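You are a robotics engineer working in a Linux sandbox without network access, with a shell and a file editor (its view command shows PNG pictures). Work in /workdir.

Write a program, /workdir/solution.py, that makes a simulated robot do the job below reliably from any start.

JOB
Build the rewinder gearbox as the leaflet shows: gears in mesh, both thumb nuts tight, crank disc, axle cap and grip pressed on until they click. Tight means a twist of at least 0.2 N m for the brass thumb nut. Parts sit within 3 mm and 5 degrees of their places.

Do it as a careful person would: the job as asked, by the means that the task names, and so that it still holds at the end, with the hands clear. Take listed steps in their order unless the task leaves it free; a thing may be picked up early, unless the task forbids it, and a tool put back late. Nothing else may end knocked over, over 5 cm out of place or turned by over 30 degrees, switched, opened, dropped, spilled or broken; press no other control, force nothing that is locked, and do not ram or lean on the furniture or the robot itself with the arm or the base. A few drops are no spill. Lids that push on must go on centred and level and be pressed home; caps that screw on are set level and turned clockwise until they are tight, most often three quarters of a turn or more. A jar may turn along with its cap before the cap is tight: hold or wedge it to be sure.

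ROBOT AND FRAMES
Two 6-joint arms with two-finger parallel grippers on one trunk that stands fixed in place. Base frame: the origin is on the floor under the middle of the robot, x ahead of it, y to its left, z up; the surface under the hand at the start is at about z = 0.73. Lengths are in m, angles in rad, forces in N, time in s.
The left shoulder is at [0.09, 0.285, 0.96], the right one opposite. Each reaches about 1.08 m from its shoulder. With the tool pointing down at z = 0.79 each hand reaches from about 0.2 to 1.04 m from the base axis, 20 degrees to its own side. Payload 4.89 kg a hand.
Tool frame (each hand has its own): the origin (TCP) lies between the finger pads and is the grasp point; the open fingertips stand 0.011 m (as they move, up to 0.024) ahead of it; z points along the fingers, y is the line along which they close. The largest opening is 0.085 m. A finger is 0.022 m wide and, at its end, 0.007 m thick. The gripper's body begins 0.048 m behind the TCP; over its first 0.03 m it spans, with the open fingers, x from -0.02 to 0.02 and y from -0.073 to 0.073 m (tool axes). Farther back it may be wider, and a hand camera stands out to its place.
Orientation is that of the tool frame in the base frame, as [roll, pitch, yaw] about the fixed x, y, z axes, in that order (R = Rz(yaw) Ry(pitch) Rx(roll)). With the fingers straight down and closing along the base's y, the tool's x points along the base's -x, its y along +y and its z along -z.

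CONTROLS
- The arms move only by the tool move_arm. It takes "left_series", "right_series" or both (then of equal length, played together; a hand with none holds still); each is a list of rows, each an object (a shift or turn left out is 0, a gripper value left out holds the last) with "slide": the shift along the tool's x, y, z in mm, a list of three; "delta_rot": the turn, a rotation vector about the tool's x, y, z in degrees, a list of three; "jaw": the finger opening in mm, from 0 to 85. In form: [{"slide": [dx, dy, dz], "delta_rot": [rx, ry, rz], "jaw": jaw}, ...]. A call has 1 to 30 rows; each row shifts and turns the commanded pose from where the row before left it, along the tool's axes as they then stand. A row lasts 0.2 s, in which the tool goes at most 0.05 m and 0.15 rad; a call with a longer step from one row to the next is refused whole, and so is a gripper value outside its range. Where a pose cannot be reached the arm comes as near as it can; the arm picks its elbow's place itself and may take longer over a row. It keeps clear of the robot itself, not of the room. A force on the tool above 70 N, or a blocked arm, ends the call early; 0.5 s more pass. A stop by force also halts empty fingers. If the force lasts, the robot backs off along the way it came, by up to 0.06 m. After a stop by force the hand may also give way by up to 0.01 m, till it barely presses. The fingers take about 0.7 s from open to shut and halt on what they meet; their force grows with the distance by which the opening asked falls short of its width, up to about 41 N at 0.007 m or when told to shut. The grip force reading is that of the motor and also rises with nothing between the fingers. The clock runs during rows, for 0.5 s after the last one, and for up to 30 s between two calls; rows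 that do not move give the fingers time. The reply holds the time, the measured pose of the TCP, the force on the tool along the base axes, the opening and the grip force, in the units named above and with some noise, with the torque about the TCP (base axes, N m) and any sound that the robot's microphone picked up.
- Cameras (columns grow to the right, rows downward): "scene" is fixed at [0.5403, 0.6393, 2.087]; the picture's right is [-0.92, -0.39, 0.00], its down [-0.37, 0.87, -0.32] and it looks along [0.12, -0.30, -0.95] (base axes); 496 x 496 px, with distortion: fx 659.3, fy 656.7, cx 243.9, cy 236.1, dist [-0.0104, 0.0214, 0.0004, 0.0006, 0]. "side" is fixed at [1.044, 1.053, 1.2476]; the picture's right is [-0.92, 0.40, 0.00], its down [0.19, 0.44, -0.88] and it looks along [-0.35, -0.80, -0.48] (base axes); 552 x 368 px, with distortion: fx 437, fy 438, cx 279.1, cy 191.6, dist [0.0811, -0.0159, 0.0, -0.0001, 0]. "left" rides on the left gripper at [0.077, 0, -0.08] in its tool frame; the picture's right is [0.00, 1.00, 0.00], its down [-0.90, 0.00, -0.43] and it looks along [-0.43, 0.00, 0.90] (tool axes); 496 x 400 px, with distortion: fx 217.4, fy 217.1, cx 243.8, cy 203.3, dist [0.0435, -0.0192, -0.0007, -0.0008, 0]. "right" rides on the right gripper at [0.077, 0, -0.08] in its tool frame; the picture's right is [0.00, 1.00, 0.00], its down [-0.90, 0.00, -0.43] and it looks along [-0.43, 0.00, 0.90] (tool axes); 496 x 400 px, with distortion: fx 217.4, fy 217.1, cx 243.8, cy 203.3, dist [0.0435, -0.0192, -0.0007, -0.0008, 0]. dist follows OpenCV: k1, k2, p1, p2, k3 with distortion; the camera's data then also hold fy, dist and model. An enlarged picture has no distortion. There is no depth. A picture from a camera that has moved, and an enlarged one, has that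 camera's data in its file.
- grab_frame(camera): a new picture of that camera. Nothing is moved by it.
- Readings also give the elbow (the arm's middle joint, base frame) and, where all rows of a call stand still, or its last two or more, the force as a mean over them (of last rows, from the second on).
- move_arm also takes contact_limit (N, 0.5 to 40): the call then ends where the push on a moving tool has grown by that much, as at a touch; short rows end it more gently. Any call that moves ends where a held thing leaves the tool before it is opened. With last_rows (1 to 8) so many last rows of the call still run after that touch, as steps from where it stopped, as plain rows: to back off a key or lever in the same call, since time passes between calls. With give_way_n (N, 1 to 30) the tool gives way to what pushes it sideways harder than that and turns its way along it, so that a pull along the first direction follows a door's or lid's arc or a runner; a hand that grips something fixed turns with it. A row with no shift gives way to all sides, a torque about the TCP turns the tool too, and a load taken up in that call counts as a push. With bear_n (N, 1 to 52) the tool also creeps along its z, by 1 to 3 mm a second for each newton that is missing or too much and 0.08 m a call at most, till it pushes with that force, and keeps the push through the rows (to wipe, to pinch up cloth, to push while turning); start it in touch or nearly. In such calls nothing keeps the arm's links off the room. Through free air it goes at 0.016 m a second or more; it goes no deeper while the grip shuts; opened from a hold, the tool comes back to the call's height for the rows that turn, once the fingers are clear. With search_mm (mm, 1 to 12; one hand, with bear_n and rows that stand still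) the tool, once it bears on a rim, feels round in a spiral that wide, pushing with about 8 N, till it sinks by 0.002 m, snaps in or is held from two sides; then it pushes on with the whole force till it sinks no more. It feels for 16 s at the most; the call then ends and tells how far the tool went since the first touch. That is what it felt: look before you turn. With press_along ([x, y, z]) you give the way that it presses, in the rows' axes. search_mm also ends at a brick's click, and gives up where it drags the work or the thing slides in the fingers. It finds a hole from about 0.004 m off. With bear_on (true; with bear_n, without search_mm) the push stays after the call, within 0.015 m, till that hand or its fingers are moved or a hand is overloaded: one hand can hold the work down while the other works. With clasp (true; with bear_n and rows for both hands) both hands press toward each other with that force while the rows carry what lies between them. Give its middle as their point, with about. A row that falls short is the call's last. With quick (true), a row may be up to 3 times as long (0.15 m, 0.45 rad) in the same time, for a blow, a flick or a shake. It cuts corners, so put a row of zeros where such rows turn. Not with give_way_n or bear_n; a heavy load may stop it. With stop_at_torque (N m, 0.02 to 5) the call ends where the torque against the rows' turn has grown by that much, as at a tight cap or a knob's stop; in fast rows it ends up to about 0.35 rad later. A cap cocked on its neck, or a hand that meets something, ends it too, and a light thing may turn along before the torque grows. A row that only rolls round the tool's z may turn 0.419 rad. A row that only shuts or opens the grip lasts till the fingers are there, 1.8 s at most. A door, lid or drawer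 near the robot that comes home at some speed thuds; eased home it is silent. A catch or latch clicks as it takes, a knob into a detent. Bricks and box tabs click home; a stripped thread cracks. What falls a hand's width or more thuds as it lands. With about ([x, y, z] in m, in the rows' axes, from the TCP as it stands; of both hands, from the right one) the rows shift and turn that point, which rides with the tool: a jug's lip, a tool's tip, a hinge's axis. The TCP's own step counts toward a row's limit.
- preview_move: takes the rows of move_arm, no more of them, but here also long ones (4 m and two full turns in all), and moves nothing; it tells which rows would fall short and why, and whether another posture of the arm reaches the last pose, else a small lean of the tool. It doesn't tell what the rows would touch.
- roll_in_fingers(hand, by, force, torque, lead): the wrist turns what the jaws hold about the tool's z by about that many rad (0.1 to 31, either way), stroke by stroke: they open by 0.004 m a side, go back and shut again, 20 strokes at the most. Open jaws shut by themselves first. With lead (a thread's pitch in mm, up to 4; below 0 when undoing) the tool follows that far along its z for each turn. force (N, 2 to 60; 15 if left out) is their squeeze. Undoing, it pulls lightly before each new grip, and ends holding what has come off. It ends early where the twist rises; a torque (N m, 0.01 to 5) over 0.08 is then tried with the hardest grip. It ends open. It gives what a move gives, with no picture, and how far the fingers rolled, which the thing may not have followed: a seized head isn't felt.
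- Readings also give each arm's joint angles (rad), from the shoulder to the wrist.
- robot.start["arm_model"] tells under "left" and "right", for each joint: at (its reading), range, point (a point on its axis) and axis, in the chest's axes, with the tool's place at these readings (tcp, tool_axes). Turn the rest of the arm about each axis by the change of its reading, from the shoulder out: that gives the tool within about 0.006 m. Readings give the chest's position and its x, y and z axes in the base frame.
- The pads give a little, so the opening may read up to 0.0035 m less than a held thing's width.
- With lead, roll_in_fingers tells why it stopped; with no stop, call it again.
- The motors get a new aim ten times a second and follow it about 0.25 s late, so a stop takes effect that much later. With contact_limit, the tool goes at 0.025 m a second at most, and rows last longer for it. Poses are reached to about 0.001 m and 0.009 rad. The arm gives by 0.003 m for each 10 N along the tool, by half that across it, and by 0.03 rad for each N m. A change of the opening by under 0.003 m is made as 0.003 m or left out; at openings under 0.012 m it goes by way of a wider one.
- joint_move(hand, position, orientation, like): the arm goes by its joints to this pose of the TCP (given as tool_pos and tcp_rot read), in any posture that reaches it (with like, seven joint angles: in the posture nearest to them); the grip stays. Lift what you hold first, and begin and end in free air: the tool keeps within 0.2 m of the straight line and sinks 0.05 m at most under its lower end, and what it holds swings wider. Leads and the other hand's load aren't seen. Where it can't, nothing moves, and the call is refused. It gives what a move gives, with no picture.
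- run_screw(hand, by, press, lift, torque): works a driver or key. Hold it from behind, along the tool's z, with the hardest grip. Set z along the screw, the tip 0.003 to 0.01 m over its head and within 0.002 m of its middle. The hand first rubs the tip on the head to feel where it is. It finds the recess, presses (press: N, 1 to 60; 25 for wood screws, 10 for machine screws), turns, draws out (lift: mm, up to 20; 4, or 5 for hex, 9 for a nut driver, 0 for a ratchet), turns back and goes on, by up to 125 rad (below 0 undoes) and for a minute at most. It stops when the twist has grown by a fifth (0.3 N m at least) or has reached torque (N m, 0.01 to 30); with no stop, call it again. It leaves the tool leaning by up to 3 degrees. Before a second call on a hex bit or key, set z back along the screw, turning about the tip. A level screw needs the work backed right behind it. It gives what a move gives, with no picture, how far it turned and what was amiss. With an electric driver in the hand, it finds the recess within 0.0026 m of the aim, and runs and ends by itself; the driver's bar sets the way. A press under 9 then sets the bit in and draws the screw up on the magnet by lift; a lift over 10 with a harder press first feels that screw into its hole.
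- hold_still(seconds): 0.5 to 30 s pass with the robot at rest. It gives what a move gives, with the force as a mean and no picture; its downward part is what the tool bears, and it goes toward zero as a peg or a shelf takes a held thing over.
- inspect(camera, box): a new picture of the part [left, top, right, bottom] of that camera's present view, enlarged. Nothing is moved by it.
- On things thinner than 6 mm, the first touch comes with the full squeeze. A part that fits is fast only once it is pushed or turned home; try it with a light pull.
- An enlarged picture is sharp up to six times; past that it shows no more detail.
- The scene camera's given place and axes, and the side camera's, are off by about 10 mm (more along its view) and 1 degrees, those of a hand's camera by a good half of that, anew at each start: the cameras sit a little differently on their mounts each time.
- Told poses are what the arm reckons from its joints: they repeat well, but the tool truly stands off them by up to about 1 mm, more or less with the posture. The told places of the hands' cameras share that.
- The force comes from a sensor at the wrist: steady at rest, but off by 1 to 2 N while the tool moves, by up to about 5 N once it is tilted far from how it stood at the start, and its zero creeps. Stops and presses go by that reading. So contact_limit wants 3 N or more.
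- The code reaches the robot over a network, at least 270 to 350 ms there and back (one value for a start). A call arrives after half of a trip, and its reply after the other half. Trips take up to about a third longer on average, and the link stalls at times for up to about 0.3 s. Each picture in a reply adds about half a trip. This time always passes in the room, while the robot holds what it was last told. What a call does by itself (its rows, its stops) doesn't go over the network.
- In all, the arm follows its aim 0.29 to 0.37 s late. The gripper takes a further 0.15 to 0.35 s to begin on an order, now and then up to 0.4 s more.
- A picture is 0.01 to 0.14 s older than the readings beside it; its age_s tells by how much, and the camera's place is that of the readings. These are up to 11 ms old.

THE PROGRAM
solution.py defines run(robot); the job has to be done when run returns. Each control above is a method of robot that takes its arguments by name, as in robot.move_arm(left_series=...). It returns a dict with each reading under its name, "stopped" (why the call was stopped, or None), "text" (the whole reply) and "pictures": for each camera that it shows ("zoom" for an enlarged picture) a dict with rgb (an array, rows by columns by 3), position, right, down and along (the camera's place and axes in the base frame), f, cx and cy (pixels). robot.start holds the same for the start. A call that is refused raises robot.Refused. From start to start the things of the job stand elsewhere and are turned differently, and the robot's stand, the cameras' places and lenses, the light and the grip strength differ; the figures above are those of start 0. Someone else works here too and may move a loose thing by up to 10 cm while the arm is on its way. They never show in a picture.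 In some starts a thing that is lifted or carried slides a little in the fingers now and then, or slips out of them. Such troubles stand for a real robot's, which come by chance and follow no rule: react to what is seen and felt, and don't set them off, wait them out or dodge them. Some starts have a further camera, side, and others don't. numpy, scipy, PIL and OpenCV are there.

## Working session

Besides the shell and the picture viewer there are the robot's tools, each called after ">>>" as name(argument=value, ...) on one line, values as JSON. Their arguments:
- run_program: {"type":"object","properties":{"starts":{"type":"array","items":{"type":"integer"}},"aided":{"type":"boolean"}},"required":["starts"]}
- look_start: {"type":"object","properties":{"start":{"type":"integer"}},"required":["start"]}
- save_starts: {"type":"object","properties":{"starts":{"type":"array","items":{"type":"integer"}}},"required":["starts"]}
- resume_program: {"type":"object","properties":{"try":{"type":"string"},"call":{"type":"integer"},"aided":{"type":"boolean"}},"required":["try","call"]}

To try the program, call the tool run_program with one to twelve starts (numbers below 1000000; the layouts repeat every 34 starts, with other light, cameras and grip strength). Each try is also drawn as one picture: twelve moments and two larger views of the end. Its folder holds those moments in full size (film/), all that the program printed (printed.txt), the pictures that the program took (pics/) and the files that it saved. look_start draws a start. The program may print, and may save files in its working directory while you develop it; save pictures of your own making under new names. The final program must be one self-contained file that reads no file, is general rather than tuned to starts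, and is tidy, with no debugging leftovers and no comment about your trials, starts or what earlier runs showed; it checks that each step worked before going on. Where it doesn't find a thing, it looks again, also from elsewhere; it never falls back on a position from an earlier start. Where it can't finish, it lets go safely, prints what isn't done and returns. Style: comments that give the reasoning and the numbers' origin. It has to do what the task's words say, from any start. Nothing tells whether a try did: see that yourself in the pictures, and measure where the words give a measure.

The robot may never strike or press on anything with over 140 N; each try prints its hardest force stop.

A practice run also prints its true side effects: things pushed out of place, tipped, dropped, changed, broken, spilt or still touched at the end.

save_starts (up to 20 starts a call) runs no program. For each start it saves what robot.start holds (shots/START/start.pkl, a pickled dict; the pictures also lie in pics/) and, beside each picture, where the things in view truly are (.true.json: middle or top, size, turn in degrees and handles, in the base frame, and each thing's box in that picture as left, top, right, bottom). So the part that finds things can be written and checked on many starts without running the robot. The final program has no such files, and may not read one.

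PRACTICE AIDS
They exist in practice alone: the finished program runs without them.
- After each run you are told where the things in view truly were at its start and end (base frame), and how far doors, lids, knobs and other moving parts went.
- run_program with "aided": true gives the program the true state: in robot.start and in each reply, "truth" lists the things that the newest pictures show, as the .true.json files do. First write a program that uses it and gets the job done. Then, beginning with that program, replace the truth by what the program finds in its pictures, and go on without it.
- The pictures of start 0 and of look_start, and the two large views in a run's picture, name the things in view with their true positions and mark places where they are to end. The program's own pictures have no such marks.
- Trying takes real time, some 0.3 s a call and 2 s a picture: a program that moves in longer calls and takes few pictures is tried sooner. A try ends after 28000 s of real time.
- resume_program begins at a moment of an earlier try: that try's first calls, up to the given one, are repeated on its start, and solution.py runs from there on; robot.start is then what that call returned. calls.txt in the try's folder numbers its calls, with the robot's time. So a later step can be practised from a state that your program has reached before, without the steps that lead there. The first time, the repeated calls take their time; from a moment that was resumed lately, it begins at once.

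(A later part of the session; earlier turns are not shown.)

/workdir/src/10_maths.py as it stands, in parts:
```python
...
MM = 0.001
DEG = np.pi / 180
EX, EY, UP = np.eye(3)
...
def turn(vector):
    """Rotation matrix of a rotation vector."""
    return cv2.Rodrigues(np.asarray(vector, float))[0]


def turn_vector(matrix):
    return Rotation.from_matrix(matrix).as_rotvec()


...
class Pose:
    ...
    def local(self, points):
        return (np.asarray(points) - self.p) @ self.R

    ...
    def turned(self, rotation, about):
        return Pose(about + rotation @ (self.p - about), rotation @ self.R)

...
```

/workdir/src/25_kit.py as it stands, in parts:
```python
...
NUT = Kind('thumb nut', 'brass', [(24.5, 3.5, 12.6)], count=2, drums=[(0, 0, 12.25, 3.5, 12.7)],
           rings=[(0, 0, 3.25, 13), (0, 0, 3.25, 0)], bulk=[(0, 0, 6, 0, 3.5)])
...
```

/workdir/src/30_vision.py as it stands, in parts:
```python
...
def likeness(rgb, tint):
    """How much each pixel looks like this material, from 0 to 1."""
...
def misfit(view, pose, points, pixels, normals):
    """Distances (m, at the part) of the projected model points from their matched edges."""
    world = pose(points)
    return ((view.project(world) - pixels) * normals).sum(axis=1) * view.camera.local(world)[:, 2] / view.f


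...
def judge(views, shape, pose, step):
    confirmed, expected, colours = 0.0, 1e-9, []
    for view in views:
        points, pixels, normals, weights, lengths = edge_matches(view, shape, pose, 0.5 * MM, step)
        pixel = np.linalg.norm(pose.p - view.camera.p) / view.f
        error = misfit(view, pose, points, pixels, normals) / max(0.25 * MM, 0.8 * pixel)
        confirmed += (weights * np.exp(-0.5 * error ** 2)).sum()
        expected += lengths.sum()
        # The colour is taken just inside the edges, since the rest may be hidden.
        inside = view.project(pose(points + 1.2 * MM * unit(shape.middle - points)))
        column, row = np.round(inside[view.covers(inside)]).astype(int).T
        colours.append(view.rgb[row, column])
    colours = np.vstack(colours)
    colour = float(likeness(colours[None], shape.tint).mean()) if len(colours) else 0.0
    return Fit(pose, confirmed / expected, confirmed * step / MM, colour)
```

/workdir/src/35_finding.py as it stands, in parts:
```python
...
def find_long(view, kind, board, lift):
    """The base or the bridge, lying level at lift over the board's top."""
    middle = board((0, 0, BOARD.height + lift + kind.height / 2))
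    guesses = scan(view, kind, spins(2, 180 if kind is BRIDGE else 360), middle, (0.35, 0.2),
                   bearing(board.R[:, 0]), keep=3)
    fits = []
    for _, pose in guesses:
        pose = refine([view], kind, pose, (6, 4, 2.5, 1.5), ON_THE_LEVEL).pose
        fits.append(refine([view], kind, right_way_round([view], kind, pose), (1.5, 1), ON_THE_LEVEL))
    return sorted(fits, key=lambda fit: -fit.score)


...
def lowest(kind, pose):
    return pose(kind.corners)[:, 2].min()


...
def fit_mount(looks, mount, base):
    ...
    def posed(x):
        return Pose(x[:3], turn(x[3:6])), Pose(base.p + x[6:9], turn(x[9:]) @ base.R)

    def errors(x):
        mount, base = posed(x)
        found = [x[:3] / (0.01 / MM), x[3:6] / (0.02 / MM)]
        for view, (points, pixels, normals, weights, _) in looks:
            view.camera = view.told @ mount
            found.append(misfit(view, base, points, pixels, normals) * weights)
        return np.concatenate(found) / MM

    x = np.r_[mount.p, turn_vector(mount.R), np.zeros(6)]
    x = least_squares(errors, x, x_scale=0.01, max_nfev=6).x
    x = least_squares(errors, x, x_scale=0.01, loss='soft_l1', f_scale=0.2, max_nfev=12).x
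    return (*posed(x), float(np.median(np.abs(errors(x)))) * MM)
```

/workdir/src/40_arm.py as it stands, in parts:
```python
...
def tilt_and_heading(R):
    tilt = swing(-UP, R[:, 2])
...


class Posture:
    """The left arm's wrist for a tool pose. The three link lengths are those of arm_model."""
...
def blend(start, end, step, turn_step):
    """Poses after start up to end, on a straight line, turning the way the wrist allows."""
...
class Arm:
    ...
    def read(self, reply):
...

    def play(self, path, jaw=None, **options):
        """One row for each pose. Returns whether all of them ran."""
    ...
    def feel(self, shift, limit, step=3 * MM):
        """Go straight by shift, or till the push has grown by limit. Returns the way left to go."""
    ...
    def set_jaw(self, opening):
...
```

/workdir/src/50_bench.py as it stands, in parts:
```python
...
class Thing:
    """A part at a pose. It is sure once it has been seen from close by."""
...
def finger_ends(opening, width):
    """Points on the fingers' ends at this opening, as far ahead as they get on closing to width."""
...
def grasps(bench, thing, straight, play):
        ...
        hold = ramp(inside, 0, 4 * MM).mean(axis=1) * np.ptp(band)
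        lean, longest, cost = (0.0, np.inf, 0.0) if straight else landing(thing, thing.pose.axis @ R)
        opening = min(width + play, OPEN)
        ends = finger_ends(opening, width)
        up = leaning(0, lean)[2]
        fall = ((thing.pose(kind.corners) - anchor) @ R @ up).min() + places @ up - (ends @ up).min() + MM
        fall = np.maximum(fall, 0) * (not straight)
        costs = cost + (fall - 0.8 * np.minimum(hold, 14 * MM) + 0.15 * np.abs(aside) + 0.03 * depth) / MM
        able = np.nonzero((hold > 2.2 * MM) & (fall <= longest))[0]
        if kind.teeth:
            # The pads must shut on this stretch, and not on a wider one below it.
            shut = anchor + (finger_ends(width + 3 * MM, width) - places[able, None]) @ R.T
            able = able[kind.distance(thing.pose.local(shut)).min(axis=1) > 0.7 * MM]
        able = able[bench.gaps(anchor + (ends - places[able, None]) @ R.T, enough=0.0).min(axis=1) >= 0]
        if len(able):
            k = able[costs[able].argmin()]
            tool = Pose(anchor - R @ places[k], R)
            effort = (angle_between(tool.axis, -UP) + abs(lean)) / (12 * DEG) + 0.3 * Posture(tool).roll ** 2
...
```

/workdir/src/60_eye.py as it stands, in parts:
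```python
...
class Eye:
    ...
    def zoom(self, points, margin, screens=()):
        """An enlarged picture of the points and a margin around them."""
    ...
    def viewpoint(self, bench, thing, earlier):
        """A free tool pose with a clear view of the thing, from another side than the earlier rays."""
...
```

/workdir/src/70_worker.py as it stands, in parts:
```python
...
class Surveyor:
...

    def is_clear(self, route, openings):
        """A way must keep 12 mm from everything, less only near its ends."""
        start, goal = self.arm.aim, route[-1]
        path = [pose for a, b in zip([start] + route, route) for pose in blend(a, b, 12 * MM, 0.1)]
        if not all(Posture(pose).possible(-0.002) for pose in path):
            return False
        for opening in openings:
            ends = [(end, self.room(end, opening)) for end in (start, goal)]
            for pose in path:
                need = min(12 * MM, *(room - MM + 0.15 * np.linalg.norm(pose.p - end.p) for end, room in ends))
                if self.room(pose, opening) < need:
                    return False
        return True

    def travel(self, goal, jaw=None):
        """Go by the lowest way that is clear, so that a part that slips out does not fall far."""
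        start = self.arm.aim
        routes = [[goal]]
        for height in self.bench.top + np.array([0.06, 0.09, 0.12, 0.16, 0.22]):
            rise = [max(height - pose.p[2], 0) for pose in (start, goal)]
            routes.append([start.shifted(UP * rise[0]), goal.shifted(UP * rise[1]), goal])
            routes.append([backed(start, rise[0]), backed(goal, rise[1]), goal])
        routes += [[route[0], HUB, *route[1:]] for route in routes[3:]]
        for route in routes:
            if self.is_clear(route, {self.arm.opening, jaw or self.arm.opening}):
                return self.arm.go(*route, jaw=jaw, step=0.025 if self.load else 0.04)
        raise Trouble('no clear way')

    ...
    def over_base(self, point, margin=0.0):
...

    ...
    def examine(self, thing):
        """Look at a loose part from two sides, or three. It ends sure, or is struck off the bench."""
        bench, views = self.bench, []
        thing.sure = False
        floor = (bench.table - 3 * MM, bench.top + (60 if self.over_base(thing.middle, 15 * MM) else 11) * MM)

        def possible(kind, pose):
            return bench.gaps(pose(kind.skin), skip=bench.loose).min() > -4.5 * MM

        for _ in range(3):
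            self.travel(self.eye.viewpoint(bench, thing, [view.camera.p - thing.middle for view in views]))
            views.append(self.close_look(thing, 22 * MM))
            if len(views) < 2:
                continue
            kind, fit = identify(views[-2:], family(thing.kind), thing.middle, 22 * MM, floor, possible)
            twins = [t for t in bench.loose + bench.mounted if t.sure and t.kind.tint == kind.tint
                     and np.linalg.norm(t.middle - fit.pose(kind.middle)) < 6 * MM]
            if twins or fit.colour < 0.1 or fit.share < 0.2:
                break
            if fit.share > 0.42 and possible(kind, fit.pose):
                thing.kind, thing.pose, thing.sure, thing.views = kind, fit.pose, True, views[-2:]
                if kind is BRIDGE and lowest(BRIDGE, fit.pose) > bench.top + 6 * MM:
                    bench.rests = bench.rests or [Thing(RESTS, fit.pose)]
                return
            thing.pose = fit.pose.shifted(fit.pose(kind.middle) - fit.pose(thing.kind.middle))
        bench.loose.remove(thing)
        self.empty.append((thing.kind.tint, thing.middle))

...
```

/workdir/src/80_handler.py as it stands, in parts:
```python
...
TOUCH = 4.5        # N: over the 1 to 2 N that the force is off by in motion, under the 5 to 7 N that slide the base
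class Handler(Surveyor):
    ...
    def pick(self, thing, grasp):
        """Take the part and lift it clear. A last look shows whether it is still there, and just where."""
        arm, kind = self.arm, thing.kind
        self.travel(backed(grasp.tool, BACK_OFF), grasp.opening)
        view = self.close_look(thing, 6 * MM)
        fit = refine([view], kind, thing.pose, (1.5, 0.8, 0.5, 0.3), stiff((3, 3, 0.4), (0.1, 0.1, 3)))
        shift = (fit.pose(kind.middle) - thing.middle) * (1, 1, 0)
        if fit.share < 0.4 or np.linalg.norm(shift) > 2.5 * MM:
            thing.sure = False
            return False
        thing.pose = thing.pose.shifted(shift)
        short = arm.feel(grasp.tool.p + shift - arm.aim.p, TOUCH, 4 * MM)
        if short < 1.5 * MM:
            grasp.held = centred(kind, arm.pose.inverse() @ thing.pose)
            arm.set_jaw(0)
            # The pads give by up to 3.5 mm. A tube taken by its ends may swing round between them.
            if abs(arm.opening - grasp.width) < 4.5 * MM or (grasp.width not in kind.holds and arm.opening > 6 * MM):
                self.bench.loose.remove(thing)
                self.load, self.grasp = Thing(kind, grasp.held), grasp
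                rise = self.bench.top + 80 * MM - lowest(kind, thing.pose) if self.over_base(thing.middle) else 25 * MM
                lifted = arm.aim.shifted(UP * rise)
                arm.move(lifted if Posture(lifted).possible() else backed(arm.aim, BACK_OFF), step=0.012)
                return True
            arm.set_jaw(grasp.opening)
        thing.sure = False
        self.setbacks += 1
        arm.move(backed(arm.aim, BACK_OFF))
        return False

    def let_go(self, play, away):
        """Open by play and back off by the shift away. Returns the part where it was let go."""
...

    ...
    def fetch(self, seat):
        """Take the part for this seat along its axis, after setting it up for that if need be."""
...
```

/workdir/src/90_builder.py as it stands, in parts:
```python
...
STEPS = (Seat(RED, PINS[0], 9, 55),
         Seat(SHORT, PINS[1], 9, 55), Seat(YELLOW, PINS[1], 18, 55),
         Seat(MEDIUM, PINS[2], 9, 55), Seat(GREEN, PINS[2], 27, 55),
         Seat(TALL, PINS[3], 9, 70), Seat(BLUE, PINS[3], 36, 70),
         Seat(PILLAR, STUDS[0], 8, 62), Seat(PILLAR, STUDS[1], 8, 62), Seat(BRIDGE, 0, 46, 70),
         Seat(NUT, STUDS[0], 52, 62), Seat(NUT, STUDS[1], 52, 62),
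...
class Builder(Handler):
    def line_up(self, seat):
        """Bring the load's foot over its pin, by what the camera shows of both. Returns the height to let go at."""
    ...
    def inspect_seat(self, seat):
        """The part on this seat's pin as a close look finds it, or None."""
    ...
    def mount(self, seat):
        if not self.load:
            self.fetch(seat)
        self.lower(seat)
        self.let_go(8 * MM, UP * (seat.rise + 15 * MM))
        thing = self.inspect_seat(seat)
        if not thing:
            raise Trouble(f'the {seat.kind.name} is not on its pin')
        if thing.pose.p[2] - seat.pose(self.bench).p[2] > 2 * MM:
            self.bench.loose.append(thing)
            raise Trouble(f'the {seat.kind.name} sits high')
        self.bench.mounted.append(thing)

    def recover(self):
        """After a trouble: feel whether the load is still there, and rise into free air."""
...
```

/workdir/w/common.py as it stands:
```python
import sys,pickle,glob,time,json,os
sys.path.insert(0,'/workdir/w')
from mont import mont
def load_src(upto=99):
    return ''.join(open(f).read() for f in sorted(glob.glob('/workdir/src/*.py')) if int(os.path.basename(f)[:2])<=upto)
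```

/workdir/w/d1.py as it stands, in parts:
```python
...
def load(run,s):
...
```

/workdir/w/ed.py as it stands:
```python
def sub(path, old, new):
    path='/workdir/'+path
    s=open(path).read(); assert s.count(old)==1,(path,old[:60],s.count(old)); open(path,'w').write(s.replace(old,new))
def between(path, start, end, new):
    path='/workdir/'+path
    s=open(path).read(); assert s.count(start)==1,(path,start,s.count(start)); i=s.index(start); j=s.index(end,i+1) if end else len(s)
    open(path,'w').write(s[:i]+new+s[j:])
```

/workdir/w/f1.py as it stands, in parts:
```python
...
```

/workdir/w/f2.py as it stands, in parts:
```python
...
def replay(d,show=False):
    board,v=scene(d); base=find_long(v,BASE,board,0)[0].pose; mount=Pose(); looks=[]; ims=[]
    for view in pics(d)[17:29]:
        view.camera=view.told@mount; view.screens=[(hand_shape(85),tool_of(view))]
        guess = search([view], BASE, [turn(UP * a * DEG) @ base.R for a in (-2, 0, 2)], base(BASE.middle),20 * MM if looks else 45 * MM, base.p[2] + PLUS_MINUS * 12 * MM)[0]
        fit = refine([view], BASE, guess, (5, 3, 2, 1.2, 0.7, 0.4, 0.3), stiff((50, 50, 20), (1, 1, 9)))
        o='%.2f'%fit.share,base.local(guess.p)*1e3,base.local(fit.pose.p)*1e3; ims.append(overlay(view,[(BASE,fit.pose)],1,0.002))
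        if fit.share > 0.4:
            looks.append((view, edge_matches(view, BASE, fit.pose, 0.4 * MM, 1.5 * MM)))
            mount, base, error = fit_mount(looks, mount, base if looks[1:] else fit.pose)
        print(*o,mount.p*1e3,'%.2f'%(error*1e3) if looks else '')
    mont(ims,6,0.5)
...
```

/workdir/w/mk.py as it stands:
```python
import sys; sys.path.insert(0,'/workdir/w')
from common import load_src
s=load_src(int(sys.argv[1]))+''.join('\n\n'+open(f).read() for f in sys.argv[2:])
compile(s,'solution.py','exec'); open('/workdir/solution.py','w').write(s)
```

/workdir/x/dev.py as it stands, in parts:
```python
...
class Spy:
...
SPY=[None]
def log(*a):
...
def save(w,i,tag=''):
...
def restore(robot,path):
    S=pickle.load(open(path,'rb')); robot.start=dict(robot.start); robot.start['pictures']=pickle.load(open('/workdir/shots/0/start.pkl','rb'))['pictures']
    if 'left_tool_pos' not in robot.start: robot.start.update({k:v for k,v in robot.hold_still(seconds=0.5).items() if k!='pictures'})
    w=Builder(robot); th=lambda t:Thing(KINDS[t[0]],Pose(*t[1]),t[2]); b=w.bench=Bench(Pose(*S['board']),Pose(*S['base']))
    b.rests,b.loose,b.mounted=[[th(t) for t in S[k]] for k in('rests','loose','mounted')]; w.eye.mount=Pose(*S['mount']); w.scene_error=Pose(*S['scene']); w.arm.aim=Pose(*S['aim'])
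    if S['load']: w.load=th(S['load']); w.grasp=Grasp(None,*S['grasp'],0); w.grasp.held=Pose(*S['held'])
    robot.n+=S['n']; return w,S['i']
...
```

```bash
cd /workdir && tail -32 runs/012_start25/log.txt | grep -v "^ *\(File\|return\|raise\|\^\|r=\|try\|w\.\|save\)" | cut -c1-170 | head -30; grep -n "green" runs/012_start25/log.txt | head -3 | cut -c1-150; grep -n -B3 -A3 "pick yellow gear False" runs/012_start6/log.txt | cut -c1-150
```

```text
319 767s TROUBLE in mount the yellow gear could not be taken
325 777s examine yellow gear sure 0.63/0.96 [1013.56  340.89  755.44] tilt 0 low 11.9
328 792s   feel 40.1 left 0.0 dF [ 0.1 -0.2 -0.1]
331 797s pick yellow gear False 0.63 shift [0.32 0.35 0.13] tilt 15 lean 15 w 11.8/24.1 None
337 807s examine yellow gear sure 0.57/0.96 [1013.62  340.31  755.47] tilt 0 low 12.0
340 819s   feel 39.9 left 0.0 dF [ 0.  -0.7 -0.3]
343 825s pick yellow gear False 0.65 shift [-0.32 -0.03  0.08] tilt 22 lean 23 w 11.8/24.4 None
347 829s examine yellow gear sure 0.57/0.98 [1013.96  340.33  755.18] tilt 0 low 11.7
350 841s   feel 39.9 left 0.0 dF [-0.1 -1.   0.8]
353 846s pick yellow gear False 0.64 shift [-0.18 -0.1   0.26] tilt 15 lean 15 w 11.8/23.5 None
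357 852s examine yellow gear sure 0.58/0.98 [1013.65  340.7   755.24] tilt 0 low 11.7
360 865s   feel 39.8 left 0.0 dF [0.8 0.3 0.4]
363 870s pick yellow gear False 0.64 shift [-0.2  -0.37  0.24] tilt 15 lean 15 w 11.8/23.5 None
367 876s examine yellow gear GONE 0.11/0.35 [1033.51  348.52  758.98] tilt 147 low 14.5
385 885s AFAR
392 913s examine yellow gear GONE 0.32/0.00 [543.74  44.39 732.73] tilt 160 low -11.9
398 929s examine yellow gear GONE 0.26/0.00 [540.1   42.08 735.31] tilt 169 low -9.1
404 945s examine yellow gear GONE 0.23/0.00 [531.84  48.02 729.27] tilt 145 low -15.2
421 979s ABOVE
425 987s examine yellow gear GONE 0.16/0.00 [833.59 295.58 752.97] tilt 14 low 4.9
429 1003s examine yellow gear GONE 0.13/0.06 [540.1   36.52 752.54] tilt 0 low 9.0
430 1015s    ~ move_arm {} None ['heard: thud']
433 1017s examine yellow gear GONE 0.02/0.00 [1241.04  540.71  771.69] tilt 33 low 18.2
433 1017s TROUBLE in mount the yellow gear was not found
435 1025s Traceback (most recent call last):
                              ~~~~~~^^^^^^
<run_path>.Trouble: the yellow gear is not mounted

14:99 240s examine green gear GONE 0.07/0.02 [981.11 463.77 775.61] tilt 94 low 22.2
41-153 358s seat short spacer True 0.92/0.47 [0.05 0.03 0.04] tilt 0.3
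42-153 358s === STEP 2 yellow gear state153
43-156 369s   feel 40.1 left 0.0 dF [ 0.2 -0.3 -0.9]
44:159 374s pick yellow gear False 0.68 shift [-0.03 -0.28  0.35] tilt 0 lean 0 w 11.8/23.9 None
45-165 384s examine yellow gear sure 0.67/0.98 [889.41 368.96 756.23] tilt 0 low 12.7
46-168 396s   feel 40.0 left 0.0 dF [0.4 0.3 0.9]
47-170 400s pick yellow gear True 0.70 shift [-0.21  0.05  0.16] tilt 0 lean 0 w 11.8/11.5 [-0.33 -0.   38.07]
```

```bash
cd /workdir && PYTHONPATH=w python3 - <<'EOF'
from ed import *
between('src/35_finding.py', "    def errors(x):", None, '''    def errors(x):
        mount, base = posed(x)
        found = []
        for view, (points, pixels, normals, weights, _) in looks:
            view.camera = view.told @ mount
            found.append(misfit(view, base, points, pixels, normals) * weights / MM)
        found = np.concatenate(found)
        # Stray edges count less, and what the looks don't tell yet stays near the told mount.
        return np.r_[found / (1 + (found / 0.2) ** 2) ** 0.25, x[:3] / (2 * MM), x[3:6] / (0.2 * DEG)]

    x = np.r_[mount.p, turn_vector(mount.R), np.zeros(6)]
    x = least_squares(errors, x, x_scale=0.01, max_nfev=18).x
    return (*posed(x), float(np.median(np.abs(errors(x)))) * MM)
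''')
sub('src/35_finding.py', """    return sorted(fits, key=lambda fit: -fit.score)
""", """    # The row of pins or holes also fits fairly well when it is shifted by one of them.
    return sorted((fit for fit in fits if not any(
        other.score > fit.score and np.linalg.norm(other.pose.p - fit.pose.p) < 0.08 for other in fits)),
        key=lambda fit: -fit.score)
""")
sub('src/70_worker.py', """        \"\"\"A way must keep 12 mm from everything, less only near its ends.\"\"\"
        start, goal = self.arm.aim, route[-1]
        path = [pose for a, b in zip([start] + route, route) for pose in blend(a, b, 12 * MM, 0.1)]
        if not all(Posture(pose).possible(-0.002) for pose in path):
            return False
""", """        \"\"\"A way must keep 12 mm from everything, less only near its ends.

        It also passes over the tallest loose part (38 mm), since one may have been moved unseen.
        \"\"\"
        start, goal = self.arm.aim, route[-1]
        path = [pose for a, b in zip([start] + route, route) for pose in blend(a, b, 12 * MM, 0.1)]
        for pose in path:
            climbs = [self.underside(end) - MM + 0.6 * np.linalg.norm((pose.p - end.p)[:2]) for end in (start, goal)]
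            if not Posture(pose).possible(-0.002) or self.underside(pose) < min(self.bench.top + 43 * MM, *climbs):
                return False
""")
sub('src/70_worker.py', """    def is_clear(self""", """    def underside(self, tool):
        fingers = tool(finger_ends(self.arm.opening, self.arm.opening))[:, 2].min()
        return min(fingers, lowest(self.load.kind, tool @ self.load.pose)) if self.load else fingers

    def is_clear(self""")
sub('src/70_worker.py', "[0.06, 0.09, 0.12, 0.16, 0.22]", "[0.07, 0.095, 0.125, 0.16, 0.22]")
sub('src/70_worker.py', "        for _ in range(3):\n            self.travel(self.eye.viewpoint(bench, thing,", "        for _ in range(4):\n            self.travel(self.eye.viewpoint(bench, thing,")
sub('src/70_worker.py', """            if fit.share > 0.42 and possible(kind, fit.pose):
""", """            # A part that is found far from where the views were aimed is cut off in them.
            framed = np.linalg.norm(fit.pose(kind.middle) - thing.middle) < 15 * MM
            if fit.share > 0.42 and framed and possible(kind, fit.pose):
""")
sub('src/80_handler.py', "            arm.set_jaw(grasp.opening)\n", "            arm.set_jaw(max(grasp.opening, arm.opening + 10 * MM))\n")
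EOF
python3 w/f2.py runs/012_start0 | cut -c1-100; python3 w/f2.py runs/013_start0 | tail -3;  python3 w/f2.py runs/012_start6 | tail -3
```

```text
0.73 [-10.8  10.4 -12. ] [-9.  10.2 -2.8] [0. 0. 0.] 0.15
0.69 [-4.2 -4.1 -8.5] [ 0.  -1.   1.4] [0.3 0.5 0.1] 0.20
0.73 [ 2.2  6.5 -8.4] [-0.1  1.3 -0.3] [0.  0.5 0.2] 0.19
0.76 [  6.4   2.3 -11.4] [ 1.4 -0.2 -2.4] [-1.7 -0.7 -2. ] 0.19
0.73 [-19.1  -2.   -5.8] [-19.9   0.7  -5.4] [ 1.2 -0.4 -4.2] 0.19
0.69 [ 6.3 -2.2  6.3] [5.  0.7 2.8] [-0.8 -0.6 -2.9] 0.19
0.00 [ 25.5   0.2 -11.7] [ 25.5   0.2 -11.7] [-0.8 -0.6 -2.9] 0.19
0.77 [  8.5   8.7 -11.5] [ 3.3  5.6 -2.9] [-3.2 -1.9 -0.1] 0.19
0.42 [  2.2  10.8 -11.6] [ 1.   7.9 -8.2] [-3.  -1.8 -0.6] 0.19
0.80 [ 4.3  4.3 -5.7] [ 1.6  1.6 -6.4] [-3.2 -1.6 -0.5] 0.20
0.00 [ 25.5   0.2 -11.8] [ 25.5   0.2 -11.8] [-3.2 -1.6 -0.5] 0.20
0.29 [-14.9  -6.4   3.1] [-16.1  -1.7   7.6] [-3.2 -1.6 -0.5] 0.20
0.72 [-0.  -0.   0.1] [0.6 0.2 0.3] [-2.9 -2.4 -0.6] 0.17
0.78 [ 6.4 -2.1 -8.9] [0.5 0.3 0.1] [-2.8 -2.5 -0.5] 0.16
0.76 [ -4.2   0.1 -11.9] [-0.1  0.   0.3] [-2.8 -2.6 -0.5] 0.16
0.73 [ 0.  -0.   0.1] [ 0.1 -0.  -0.1] [-1.7  4.3  5.1] 0.17
0.76 [  6.3  -2.1 -11.8] [0.4 0.2 0. ] [-1.9  4.3  5.2] 0.17
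0.70 [ -4.3   0.  -11.9] [ 0.1 -0.1 -0.3] [-1.7  4.2  5.3] 0.17
```

```bash
cd /workdir && sed -i "s/print(\*o,mount.p\*1e3,/print(*o,mount.p*1e3,turn_vector(mount.R)\/DEG,base.p*1e3,view.told.p*1e3,/" w/f2.py && python3 w/f2.py runs/012_start0 | head -6| cut -c1-160; python3 w/f2.py runs/012_start25 | head -7 | cut -c1-160
```

```text
0.73 [-10.8  10.4 -12. ] [-9.  10.2 -2.8] [0. 0. 0.] [-0. -0. -0.] [801.9 264.2 739.1] [ 710.5  266.8 1019.6] 0.15
0.69 [-4.2 -4.1 -8.5] [ 0.  -1.   1.4] [0.3 0.5 0.1] [0.1 0.1 0.1] [801.5 265.4 741.1] [770.8 154.9 966.5] 0.20
0.73 [ 2.2  6.5 -8.4] [-0.1  1.3 -0.3] [0.  0.5 0.2] [-0.2 -0.   0.4] [803.1 264.5 741.6] [777.8 375.4 967.9] 0.19
0.76 [  6.4   2.3 -11.4] [ 1.4 -0.2 -2.4] [-1.7 -0.7 -2. ] [-0.2 -0.2  0.3] [800.7 262.  743. ] [ 824.2  427.  1008.1] 0.19
0.73 [-19.1  -2.   -5.8] [-19.9   0.7  -5.4] [ 1.2 -0.4 -4.2] [-0.2 -0.2  0.3] [800.3 264.9 745. ] [793.6 529.8 985.9] 0.19
0.69 [ 6.3 -2.2  6.3] [5.  0.7 2.8] [-0.8 -0.6 -2.9] [-0.2 -0.2  0.3] [800.5 263.  743.8] [807.8 500.8 991. ] 0.19
0.68 [ 21.3   8.2 -12. ] [24.4  7.2 -1.9] [0. 0. 0.] [-0. -0. -0.] [797.  263.  740.2] [ 732.   286.2 1019.9] 0.14
0.65 [-4.2 -4.4 -7.9] [-0.9 -1.6 -1.1] [0.5 1.1 0.8] [0.1 0.3 0.3] [797.7 265.5 741.1] [766.6 153.8 968.5] 0.19
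0.72 [ 2.2  2.1 -7.6] [ 0.8 -0.2 -2.7] [1.7 2.4 1.4] [ 0.5  0.1 -0. ] [797.2 265.5 740. ] [772.8 373.5 968.7] 0.19
0.71 [  2.2  -2.1 -11.4] [0.9 0.1 0.2] [1.8 3.3 1. ] [ 0.5 -0.2 -0.1] [797.6 264.1 740.7] [824.9 270.6 921.4] 0.18
0.65 [  0.    8.5 -11.9] [-4.6  5.1 -0.5] [-2.7  6.3  2.2] [ 0.5 -0.2 -0.1] [800.8 259.6 740.7] [773.6 380.2 963.6] 0.17
0.65 [  2.1   2.2 -11.8] [ 0.3  0.7 -0.3] [-2.6  6.4  1.4] [ 0.4 -0.3 -0.1] [800.8 259.5 741.4] [780.7 341.4 970. ] 0.17
0.79 [-0.  -0.   0.1] [ 0.3 -0.1 -0.2] [-2.7  6.2  1.4] [ 0.4 -0.2 -0.1] [800.7 259.5 741.2] [806.3 262.9 967.3] 0.16
```

```bash
cd /workdir && cat > x/p1.py <<'EOF'
def tr(w,names):
    T=w.robot.truth; T=T['things'] if isinstance(T,dict) else T
    return [(t['name'][-9:],w.bench.base.pose.local(t['centre'])*1e3,t['yaw']) for t in T or [] if any(n in t['name'] for n in names)]
def run(robot):
    robot=SPY[0]=Spy(robot); w,i=restore(robot,'/workdir/runs/012_start13/state380.pkl'); arm=w.arm
    try:
        seat=STEPS[10]; w.fetch(seat); save(w,10,'held'); lift,h=w.line_up(seat); bottom=arm.aim.p[2]-h; F=arm.force
        def st(tag):
            log(tag,'h %.1f'%((arm.pose.p[2]-bottom)*1e3),'xy',w.bench.base.pose.local(arm.pose.p)[:2]*1e3,'head %.0f'%(tilt_and_heading(arm.pose.R)[1]/DEG),'F',arm.force-F,'M',arm.moment,'w %.1f'%(arm.opening*1e3),tr(w,['nut','base']))
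        arm.feel(-UP*(h+0.5*MM),TOUCH,2*MM); st('down'); save(w,10,'down')
        for by in (3,6,6):
            arm.read(robot.roll_in_fingers(hand='left',by=by,lead=1.0,torque=0.3)); w.eye.zoom(seat.pose(w.bench)(UP*0.012),0.03); st('roll')
    except Exception: log(traceback.format_exc())
EOF
sed -i "s/if S\['load'\]: w.load/if S['load'] : w.load/" x/dev.py; python3 w/mk.py 90 x/dev.py x/p1.py; head -c 700 shots/13/pics/000_scene.true.json
```

```text
{"time_s": 0.0, "things": [{"name": "gearbox base", "centre": [0.837, 0.224, 0.777], "size": [0.236, 0.07, 0.07], "yaw": -135.0, "tilt": 0, "foot_top_z": [0.742, 0.812], "box": [174, 206, 306, 306]}, {"name": "train gear", "centre": [1.053, 0.494, 0.76], "size": [0.051, 0.051, 0.036], "yaw": 160.0, "tilt": 0, "foot_top_z": [0.742, 0.778], "box": [62, 365, 94, 398]}, {"name": "short gear spacer", "centre": [0.768, 0.376, 0.746], "size": [0.014, 0.014, 0.009], "yaw": -61.0, "tilt": 0, "foot_top_z": [0.742, 0.751], "box": [258, 341, 267, 351]}, {"name": "train gear", "centre": [0.921, 0.176, 0.755], "size": [0.051, 0.051, 0.027], "yaw": -76.0, "tilt": 0, "foot_top_z": [0.742, 0.769], "box": [18
```

>>> resume_program(try="runs/012_start13", call=380, aided=true)

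```text
start 13: the program ran to its end; ended at 822 s after 13 calls; force stops 0; side effects: none; picture: runs/014_start13/film.png
truly, at the start (base frame, m): gearbox base middle [0.837, 0.224, 0.777], turned -135.0 degrees; train gear middle [1.053, 0.494, 0.76], turned 160.0 degrees; short gear spacer middle [0.768, 0.376, 0.746], turned -61.0 degrees; train gear middle [0.921, 0.176, 0.755], turned -76.0 degrees; medium gear spacer middle [0.853, 0.47, 0.751], turned -92.0 degrees; train gear middle [0.989, 0.552, 0.75], turned -55.0 degrees; tall gear spacer middle [0.939, 0.445, 0.755], turned 94.0 degrees; train gear middle [0.876, 0.398, 0.755], turned 154.0 degrees; gearbox pillar middle [0.851, 0.098, 0.761], turned 153.0 degrees; gearbox pillar middle [0.727, 0.008, 0.761], turned -135.0 degrees; gearbox bridge middle [0.745, 0.295, 0.754], turned -135.0 degrees; brass thumb nut middle [0.628, 0.313, 0.737], turned -76.0 degrees; brass thumb nut middle [0.642, -0.045, 0.748], turned 89.0 degrees; crank disc middle [0.518, 0.064, 0.756], turned 124.0 degrees; axle cap middle [0.547, 0.129, 0.749], turned -26.0 degrees; crank grip middle [0.633, 0.123, 0.748], turned 83.0 degrees
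truly, at the end (base frame, m): gearbox base middle [0.834, 0.227, 0.777], turned -134.0 degrees; train gear middle [0.87, 0.264, 0.769], turned -78.0 degrees; short gear spacer middle [0.846, 0.24, 0.755], turned 34.0 degrees; train gear middle [0.846, 0.239, 0.773], turned -35.0 degrees; medium gear spacer middle [0.822, 0.214, 0.76], turned -51.0 degrees; train gear middle [0.822, 0.215, 0.777], turned -29.0 degrees; tall gear spacer middle [0.798, 0.189, 0.764], turned 124.0 degrees; train gear middle [0.798, 0.19, 0.791], turned -175.0 degrees; gearbox pillar middle [0.761, 0.152, 0.769], turned -146.0 degrees; gearbox pillar middle [0.906, 0.301, 0.769], turned -75.0 degrees; gearbox bridge middle [0.834, 0.227, 0.791], turned -134.0 degrees; brass thumb nut middle [0.849, 0.398, 0.748], turned -69.0 degrees; brass thumb nut middle [0.642, -0.045, 0.748], turned 89.0 degrees; crank disc middle [0.518, 0.064, 0.756], turned 124.0 degrees; axle cap middle [0.588, 0.096, 0.749], turned -35.0 degrees; crank grip middle [0.634, 0.123, 0.749], turned 0.0 degrees
```

```bash
cd /workdir && cat runs/014_start13/log.txt | cut -c1-220; tail -14 runs/014_start13/calls.txt | cut -c1-200; ls runs/014_start13
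```

```text
383 800s   feel 40.1 left 0.0 dF [ 1.1 -0.7  0.3]
385 804s pick thumb nut True 0.80 shift [ 0.67 -0.3   0.03] tilt 0 lean 0 w 24.5/24.5 [ 0.56 -0.   26.2 ]
387 812s   feel 26.5 left 2.0 dF [-1.  -0.3  0.3]
389 816s set down [848.61 397.89 748.09] tilt 0
393 821s examine thumb nut sure 0.78/0.96 [848.97 397.59 748.81] tilt 0 low 12.5
393 821s Traceback (most recent call last):
  File "solution.py", line 1981, in run
    seat=STEPS[10]; w.fetch(seat); save(w,10,'held'); lift,h=w.line_up(seat); bottom=arm.aim.p[2]-h; F=arm.force
                    ~~~~~~~^^^^^^
  File "solution.py", line 1715, in fetch
    self.trace_board(thing)
    ~~~~~~~~~~~~~~~~^^^^^^^
  File "solution.py", line 1633, in trace_board
    fit = refine(thing.views, BOARD, board.pose, (4, 2.5, 1.5, 0.8), stiff((4, 4, 0.5), (0.01, 0.01, 0.2)), MM)
  File "solution.py", line 1919, in refine
    f=_refine(views,shape,pose,*a,**k); FITS.append((views,shape,f)); del FITS[:-60]; return f
  File "solution.py", line 554, in refine
    return judge(views, shape, pose, step)
  File "solution.py", line 569, in judge
    colours = np.vstack(colours)
    return _nx.concatenate(arrs, 0, dtype=dtype, casting=casting)
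           ~~~~~~~~~~~~~~~^^^^^^^^^^^^^^^^^^^^^^^^^^^^^^^^^^^^^^^
ValueError: need at least one array to concatenate

380 790.4 s inspect
381 796.6 s move_arm
382 797.0 s inspect
383 800.4 s move_arm
384 802.2 s move_arm
385 804.1 s move_arm
386 808.4 s move_arm
387 812.5 s move_arm
388 814.3 s move_arm
389 816.4 s move_arm
390 817.9 s move_arm
391 818.3 s inspect
392 821.0 s move_arm
393 821.3 s inspect
calls.txt
film
film.png
log.txt
ov
pics
printed.txt
solution.py
```

```bash
cd /workdir && PYTHONPATH=w python3 - <<'EOF'
from ed import *
sub('src/30_vision.py', "    confirmed, expected, colours = 0.0, 1e-9, []\n", "    confirmed, expected, colours = 0.0, 1e-9, [np.zeros((1, 3), np.uint8)]\n")
sub('src/30_vision.py', """    colours = np.vstack(colours)
    colour = float(likeness(colours[None], shape.tint).mean()) if len(colours) else 0.0
""", """    colour = float(likeness(np.vstack(colours)[None], shape.tint).mean())
""")
sub('src/50_bench.py', """        able = np.nonzero((hold > 2.2 * MM) & (fall <= longest))[0]
""", """        # A part that is to be seated keeps 3 mm of its foot free of the fingers.
        footed = (depth + 3 * MM <= band.mean()) | (not straight or kind.tint == 'grey')
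        able = np.nonzero((hold > 2.2 * MM) & (fall <= longest) & footed)[0]
""")
sub('src/90_builder.py', "        self.bench.mounted.append(thing)\n", "        self.bench.mounted.append(Thing(seat.kind, seat.pose(self.bench)))\n")
sub('x/dev.py', "    if S['load'] :", "    for t,se in zip(b.mounted,STEPS[:12]): t.pose=se.pose(b)\n    if S['load'] :")
EOF
python3 w/mk.py 90 x/dev.py x/p1.py
```

```text
(no output)
```

>>> resume_program(try="runs/012_start13", call=380, aided=true)

```text
start 13: the program ran to its end; ended at 802 s after 5 calls; force stops 0; side effects: none; picture: runs/015_start13/film.png
truly, at the start (base frame, m): gearbox base middle [0.837, 0.224, 0.777], turned -135.0 degrees; train gear middle [1.053, 0.494, 0.76], turned 160.0 degrees; short gear spacer middle [0.768, 0.376, 0.746], turned -61.0 degrees; train gear middle [0.921, 0.176, 0.755], turned -76.0 degrees; medium gear spacer middle [0.853, 0.47, 0.751], turned -92.0 degrees; train gear middle [0.989, 0.552, 0.75], turned -55.0 degrees; tall gear spacer middle [0.939, 0.445, 0.755], turned 94.0 degrees; train gear middle [0.876, 0.398, 0.755], turned 154.0 degrees; gearbox pillar middle [0.851, 0.098, 0.761], turned 153.0 degrees; gearbox pillar middle [0.727, 0.008, 0.761], turned -135.0 degrees; gearbox bridge middle [0.745, 0.295, 0.754], turned -135.0 degrees; brass thumb nut middle [0.628, 0.313, 0.737], turned -76.0 degrees; brass thumb nut middle [0.642, -0.045, 0.748], turned 89.0 degrees; crank disc middle [0.518, 0.064, 0.756], turned 124.0 degrees; axle cap middle [0.547, 0.129, 0.749], turned -26.0 degrees; crank grip middle [0.633, 0.123, 0.748], turned 83.0 degrees
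truly, at the end (base frame, m): gearbox base middle [0.834, 0.227, 0.777], turned -134.0 degrees; train gear middle [0.87, 0.264, 0.769], turned -78.0 degrees; train gear middle [0.846, 0.239, 0.773], turned -35.0 degrees; train gear middle [0.822, 0.215, 0.777], turned -29.0 degrees; tall gear spacer middle [0.798, 0.189, 0.764], turned 124.0 degrees; train gear middle [0.798, 0.19, 0.791], turned -175.0 degrees; gearbox pillar middle [0.761, 0.152, 0.769], turned -146.0 degrees; gearbox pillar middle [0.906, 0.301, 0.769], turned -75.0 degrees; gearbox bridge middle [0.834, 0.227, 0.791], turned -134.0 degrees; brass thumb nut middle [0.629, 0.314, 0.737], turned -80.0 degrees; brass thumb nut middle [0.642, -0.045, 0.748], turned 89.0 degrees; crank disc middle [0.518, 0.064, 0.756], turned 124.0 degrees; axle cap middle [0.588, 0.096, 0.749], turned -35.0 degrees; crank grip middle [0.634, 0.123, 0.749], turned 0.0 degrees; beige work board middle [0.822, 0.238, 0.74], turned -135.0 degrees
```

```bash
cd /workdir && cat runs/015_start13/log.txt | cut -c1-330
```

```text
383 799s   feel 40.2 left 0.0 dF [-0.3  0.   0.1]
385 802s    ~ move_arm {} stopped in row 4 (left hand): the held thing left the tool; the commanded pose is now the measured one []
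385 802s TROUBLE in pick stopped in row 4 (left hand): the held thing left the tool; the commanded pose is now the measured one
385 802s Traceback (most recent call last):
  File "solution.py", line 1983, in run
    seat=STEPS[10]; w.fetch(seat); save(w,10,'held'); lift,h=w.line_up(seat); bottom=arm.aim.p[2]-h; F=arm.force
                    ~~~~~~~^^^^^^
  File "solution.py", line 1720, in fetch
    elif self.pick(thing, grasp):
         ~~~~~~~~~^^^^^^^^^^^^^^
  File "solution.py", line 1927, in g
    try: r=f(self,*a,**k)
           ~^^^^^^^^^^^^^
  File "solution.py", line 1659, in pick
    arm.move(lifted if Posture(lifted).possible() else backed(arm.aim, BACK_OFF), step=0.012)
    ~~~~~~~~^^^^^^^^^^^^^^^^^^^^^^^^^^^^^^^^^^^^^^^^^^^^^^^^^^^^^^^^^^^^^^^^^^^^^^^^^^^^^^^^^
  File "solution.py", line 901, in move
    raise Trouble(self.stopped)
<run_path>.Trouble: stopped in row 4 (left hand): the held thing left the tool; the commanded pose is now the measured one
```

```bash
cd /workdir && PYTHONPATH=w python3 - <<'EOF'
from ed import *
sub('x/p1.py', "seat=STEPS[10]; w.fetch(seat); save", """seat=STEPS[10]
        for k in range(3):
            try: w.fetch(seat); break
            except Trouble: w.recover()
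        save""")
EOF
python3 w/mk.py 90 x/dev.py x/p1.py
```

```text
(no output)
```

>>> resume_program(try="runs/012_start13", call=380, aided=true)

```text
start 13: the program ran to its end; ended at 888 s after 21 calls; force stops 0; side effects: none; picture: runs/016_start13/film.png
truly, at the start (base frame, m): gearbox base middle [0.837, 0.224, 0.777], turned -135.0 degrees; train gear middle [1.053, 0.494, 0.76], turned 160.0 degrees; short gear spacer middle [0.768, 0.376, 0.746], turned -61.0 degrees; train gear middle [0.921, 0.176, 0.755], turned -76.0 degrees; medium gear spacer middle [0.853, 0.47, 0.751], turned -92.0 degrees; train gear middle [0.989, 0.552, 0.75], turned -55.0 degrees; tall gear spacer middle [0.939, 0.445, 0.755], turned 94.0 degrees; train gear middle [0.876, 0.398, 0.755], turned 154.0 degrees; gearbox pillar middle [0.851, 0.098, 0.761], turned 153.0 degrees; gearbox pillar middle [0.727, 0.008, 0.761], turned -135.0 degrees; gearbox bridge middle [0.745, 0.295, 0.754], turned -135.0 degrees; brass thumb nut middle [0.628, 0.313, 0.737], turned -76.0 degrees; brass thumb nut middle [0.642, -0.045, 0.748], turned 89.0 degrees; crank disc middle [0.518, 0.064, 0.756], turned 124.0 degrees; axle cap middle [0.547, 0.129, 0.749], turned -26.0 degrees; crank grip middle [0.633, 0.123, 0.748], turned 83.0 degrees
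truly, at the end (base frame, m): gearbox base middle [0.834, 0.227, 0.777], turned -134.0 degrees; train gear middle [0.87, 0.264, 0.769], turned -78.0 degrees; train gear middle [0.846, 0.239, 0.773], turned -35.0 degrees; train gear middle [0.822, 0.215, 0.777], turned -29.0 degrees; tall gear spacer middle [0.798, 0.189, 0.764], turned 124.0 degrees; train gear middle [0.798, 0.19, 0.791], turned -175.0 degrees; gearbox pillar middle [0.761, 0.152, 0.769], turned -146.0 degrees; gearbox pillar middle [0.906, 0.302, 0.769], turned -75.0 degrees; gearbox bridge middle [0.834, 0.228, 0.791], turned -134.0 degrees; brass thumb nut middle [0.906, 0.302, 0.804], turned -170.0 degrees; brass thumb nut middle [0.642, -0.045, 0.748], turned 90.0 degrees; crank disc middle [0.518, 0.064, 0.756], turned 124.0 degrees; axle cap middle [0.588, 0.096, 0.749], turned -35.0 degrees; crank grip middle [0.634, 0.123, 0.749], turned 0.0 degrees; beige work board middle [0.822, 0.238, 0.74], turned -135.0 degrees; gearbox leaflet middle [1.021, 0.056, 0.863], turned -135.0 degrees
```

```bash
cd /workdir && cat runs/016_start13/log.txt | cut -c1-420
```

```text
383 799s   feel 40.2 left 0.0 dF [-0.4  0.2  0.3]
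385 802s pick thumb nut True 0.80 shift [ 0.32 -0.23  0.01] tilt 0 lean 0 w 24.5/24.8 [-0.25  0.   27.1 ]
385 802s === STEP 10 held state385
388 807s   base True 0.68 2 [ 0.36  0.23 -1.06] [-0.   -0.08 -0.09]
389 807s   load 0.69 [-0.81 -0.12 26.69] axis [ 0.33 -0.12] at [-104.36   -0.85   80.62] 
391 810s   load 0.69 [-0.78 -0.08 26.71] axis [ 0.24 -0.11] at [-104.21    0.09   74.93] 
393 812s   load 0.69 [-0.79 -0.1  26.7 ] axis [ 0.21 -0.12] at [-104.16   -0.25   71.14] 
395 816s   feel 15.5 left 7.8 dF [-0.1  0.3  1.6]
395 816s down h 7.3 xy [-103.48    0.24] head 46 F [-0.1  0.3  1.6] M [0.   0.   0.02] w 24.8 [('rbox base', array([-0.59,  0.19, 35.72]), -134.0), ('thumb nut', array([-104.55,   -0.52,   64.72]), -31.0), ('thumb nut', array([328.25,  52.28,   6.72]), 89.0)]
395 816s === STEP 10 down state395
396 826s    ~ roll_in_fingers {'hand': 'left', 'by': 3, 'lead': 1.0, 'torque': 0.3} None ['fingers rolled: 3.002', 'strokes: 2']
397 826s roll h 6.8 xy [-104.61    0.26] head -126 F [-0.9  0.   0.3] M [ 0.05 -0.12  0.01] w 37.1 [('rbox base', array([-0.59,  0.19, 35.72]), -134.0), ('thumb nut', array([-104.55,   -0.52,   64.72]), 157.0), ('thumb nut', array([328.25,  52.28,   6.72]), 89.0)]
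398 857s    ~ roll_in_fingers {'hand': 'left', 'by': 6, 'lead': 1.0, 'torque': 0.3} None ['fingers rolled: 6.004', 'strokes: 3']
399 857s roll h 5.6 xy [-103.84    0.04] head -110 F [-1.1 -0.4  0.2] M [ 0.11 -0.14  0.01] w 37.1 [('rbox base', array([-0.59,  0.19, 35.72]), -134.0), ('thumb nut', array([-104.55,   -0.52,   63.72]), 174.0), ('thumb nut', array([328.25,  52.28,   6.72]), 89.0)]
400 887s    ~ roll_in_fingers {'hand': 'left', 'by': 6, 'lead': 1.0, 'torque': 0.3} None ['fingers rolled: 6.004', 'strokes: 3']
401 887s roll h 4.7 xy [-104.83   -0.23] head -93 F [-0.5  0.6 -0.3] M [-0.03 -0.07  0.02] w 37.1 [('rbox base', array([-0.59,  0.19, 35.72]), -134.0), ('thumb nut', array([-104.55,   -0.52,   62.72]), -170.0), ('thumb nut', array([328.25,  52.28,   6.72]), 90.0)]
```

```bash
cd /workdir && cat > x/p0.py <<'EOF'
def tr(w,names):
    T=w.robot.truth; T=T['things'] if isinstance(T,dict) else T
    return ' '.join('%s %s %d'%(t['name'][-5:],np.round(w.bench.base.pose.local(t['centre'])*1e3).astype(int),t['yaw']) for t in T or [] if any(n in t['name'] for n in names) and w.over_base(np.array(t['centre'])))
def st(w,tag,names=('nut','base')):
    arm=w.arm; log(tag,'tcp',w.bench.base.pose.local(arm.pose.p)*1e3,'head %.0f'%(tilt_and_heading(arm.pose.R)[1]/DEG),'F',arm.force,'M',arm.moment,'w %.1f'%(arm.opening*1e3),tr(w,names))
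EOF
cat > x/p1.py <<'EOF'
def run(robot):
    robot=SPY[0]=Spy(robot); w,i=restore(robot,'/workdir/runs/016_start13/state395.pkl'); arm=w.arm; seat=STEPS[10]
    try:
        def roll(**k):
            d=robot.roll_in_fingers(hand='left',**k); arm.read(d); w.eye.zoom(seat.pose(w.bench)(UP*0.012),0.03); st(w,'roll'); return d
        d=roll(by=31,lead=1.0,torque=0.3); log([k for k in d if 'left' not in k and 'right' not in k])
        roll(by=3,lead=1.0,torque=0.3); arm.aim=arm.pose
        arm.set_jaw(0); st(w,'shut')
        for k in range(6):
            arm.play([arm.aim.turned(turn(-UP*0.01),arm.aim.p)]); arm.play([arm.aim]*3); st(w,'twist')
            if abs(arm.moment[2])>0.3: break
        w.let_go(12*MM,UP*0.03); w.bench.mounted.append(Thing(NUT,seat.pose(w.bench))); t=w.inspect_seat(seat); st(w,'end'); save(w,11)
    except Exception: log(traceback.format_exc())
EOF
python3 w/mk.py 90 x/dev.py x/p0.py x/p1.py
```

```text
(no output)
```

>>> resume_program(try="runs/016_start13", call=401, aided=true)

```text
start 13: the program ran to its end; ended at 1010 s after 24 calls; force stops 0; side effects: none; picture: runs/017_start13/film.png
truly, at the start (base frame, m): gearbox base middle [0.837, 0.224, 0.777], turned -135.0 degrees; train gear middle [1.053, 0.494, 0.76], turned 160.0 degrees; short gear spacer middle [0.768, 0.376, 0.746], turned -61.0 degrees; train gear middle [0.921, 0.176, 0.755], turned -76.0 degrees; medium gear spacer middle [0.853, 0.47, 0.751], turned -92.0 degrees; train gear middle [0.989, 0.552, 0.75], turned -55.0 degrees; tall gear spacer middle [0.939, 0.445, 0.755], turned 94.0 degrees; train gear middle [0.876, 0.398, 0.755], turned 154.0 degrees; gearbox pillar middle [0.851, 0.098, 0.761], turned 153.0 degrees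; gearbox pillar middle [0.727, 0.008, 0.761], turned -135.0 degrees; gearbox bridge middle [0.745, 0.295, 0.754], turned -135.0 degrees; brass thumb nut middle [0.628, 0.313, 0.737], turned -76.0 degrees; brass thumb nut middle [0.642, -0.045, 0.748], turned 89.0 degrees; crank disc middle [0.518, 0.064, 0.756], turned 124.0 degrees; axle cap middle [0.547, 0.129, 0.749], turned -26.0 degrees; crank grip middle [0.633, 0.123, 0.748], turned 83.0 degrees
truly, at the end (base frame, m): gearbox base middle [0.834, 0.227, 0.777], turned -134.0 degrees; train gear middle [0.87, 0.264, 0.769], turned -78.0 degrees; train gear middle [0.846, 0.239, 0.773], turned -35.0 degrees; train gear middle [0.822, 0.215, 0.777], turned -29.0 degrees; tall gear spacer middle [0.798, 0.189, 0.764], turned 124.0 degrees; train gear middle [0.798, 0.19, 0.791], turned -175.0 degrees; gearbox pillar middle [0.761, 0.152, 0.769], turned -146.0 degrees; gearbox pillar middle [0.906, 0.302, 0.769], turned -75.0 degrees; gearbox bridge middle [0.834, 0.228, 0.791], turned -134.0 degrees; brass thumb nut middle [0.906, 0.302, 0.801], turned 137.0 degrees; brass thumb nut middle [0.642, -0.045, 0.748], turned 89.0 degrees; crank disc middle [0.518, 0.064, 0.756], turned 124.0 degrees; axle cap middle [0.588, 0.096, 0.749], turned -35.0 degrees; crank grip middle [0.634, 0.123, 0.749], turned 0.0 degrees; beige work board middle [0.822, 0.238, 0.74], turned -135.0 degrees; gearbox leaflet middle [1.021, 0.056, 0.863], turned -135.0 degrees
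```

```bash
cd /workdir && cat runs/017_start13/log.txt | cut -c1-420
```

```text
396 956s    ~ roll_in_fingers {'hand': 'left', 'by': 31, 'lead': 1.0, 'torque': 0.3} None ['fingers rolled: 16.755', 'strokes: 6']
397 956s roll tcp [-104.05    0.11   80.42] head -153 F [ 0.  -0.2 -0.5] M [ 0.03 -0.01  0.  ] w 37.1  base [-1  0 36] -134 b nut [-105   -1   60] -50
397 956s ['stopped', 'text', 'clock', 'chest position', 'chest axes', 'fingers rolled', 'strokes', 'truth', 'pictures']
398 982s    ~ roll_in_fingers {'hand': 'left', 'by': 3, 'lead': 1.0, 'torque': 0.3} None ['fingers rolled: 3.002', 'strokes: 3']
399 982s roll tcp [-104.04    0.25   80.12] head -145 F [-0.3  0.2 -0.3] M [-0.03 -0.05  0.02] w 37.1  base [-1  0 36] -134 b nut [-105   -1   60] 140
400 984s shut tcp [-104.04    0.25   80.22] head -145 F [-0.4 -0.1  0.1] M [ 0.03 -0.06  0.02] w 24.8  base [-1  0 36] -134 b nut [-105   -1   60] 140
402 988s twist tcp [-104.04    0.25   80.22] head -145 F [-0.4  0.1 -0.3] M [ 0.   -0.07  0.04] w 24.8  base [-1  0 36] -134 b nut [-105   -1   60] 139
404 990s twist tcp [-104.04    0.25   80.22] head -146 F [-0.3  0.1 -0.2] M [ 0.   -0.04  0.04] w 24.8  base [-1  0 36] -134 b nut [-105   -1   60] 139
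406 993s twist tcp [-104.04    0.25   80.22] head -146 F [-0.1  0.5 -0.2] M [-0.07 -0.02  0.04] w 24.8  base [-1  0 36] -134 b nut [-105   -1   60] 138
408 996s twist tcp [-104.04    0.25   80.22] head -147 F [-0.5 -0.2 -0.8] M [ 0.04 -0.06  0.04] w 24.8  base [-1  0 36] -134 b nut [-105   -1   60] 138
410 999s twist tcp [-104.04    0.25   80.22] head -148 F [-0.2 -0.2 -0.5] M [ 0.05 -0.03  0.03] w 24.8  base [-1  0 36] -134 b nut [-105   -1   60] 137
412 1002s twist tcp [-104.04    0.25   80.22] head -148 F [-0.2 -0.2 -0.7] M [ 0.04 -0.04  0.03] w 24.8  base [-1  0 36] -134 b nut [-105   -1   60] 137
418 1007s   base True 0.71 3 [ 0.25 -0.07  0.36] [ 0.02 -0.01 -0.  ]
419 1007s seat thumb nut True 0.84/0.72 [-0.08 -0.14  0.78] tilt 0.6
419 1007s end tcp [-147.65   10.03  132.66] head -148 F [-0.3 -0.1 -0.7] M [ 0.04 -0.06  0.01] w 37.1  base [-1  0 35] -134 b nut [-105    0   59] 137
419 1007s === STEP 11  state419
```

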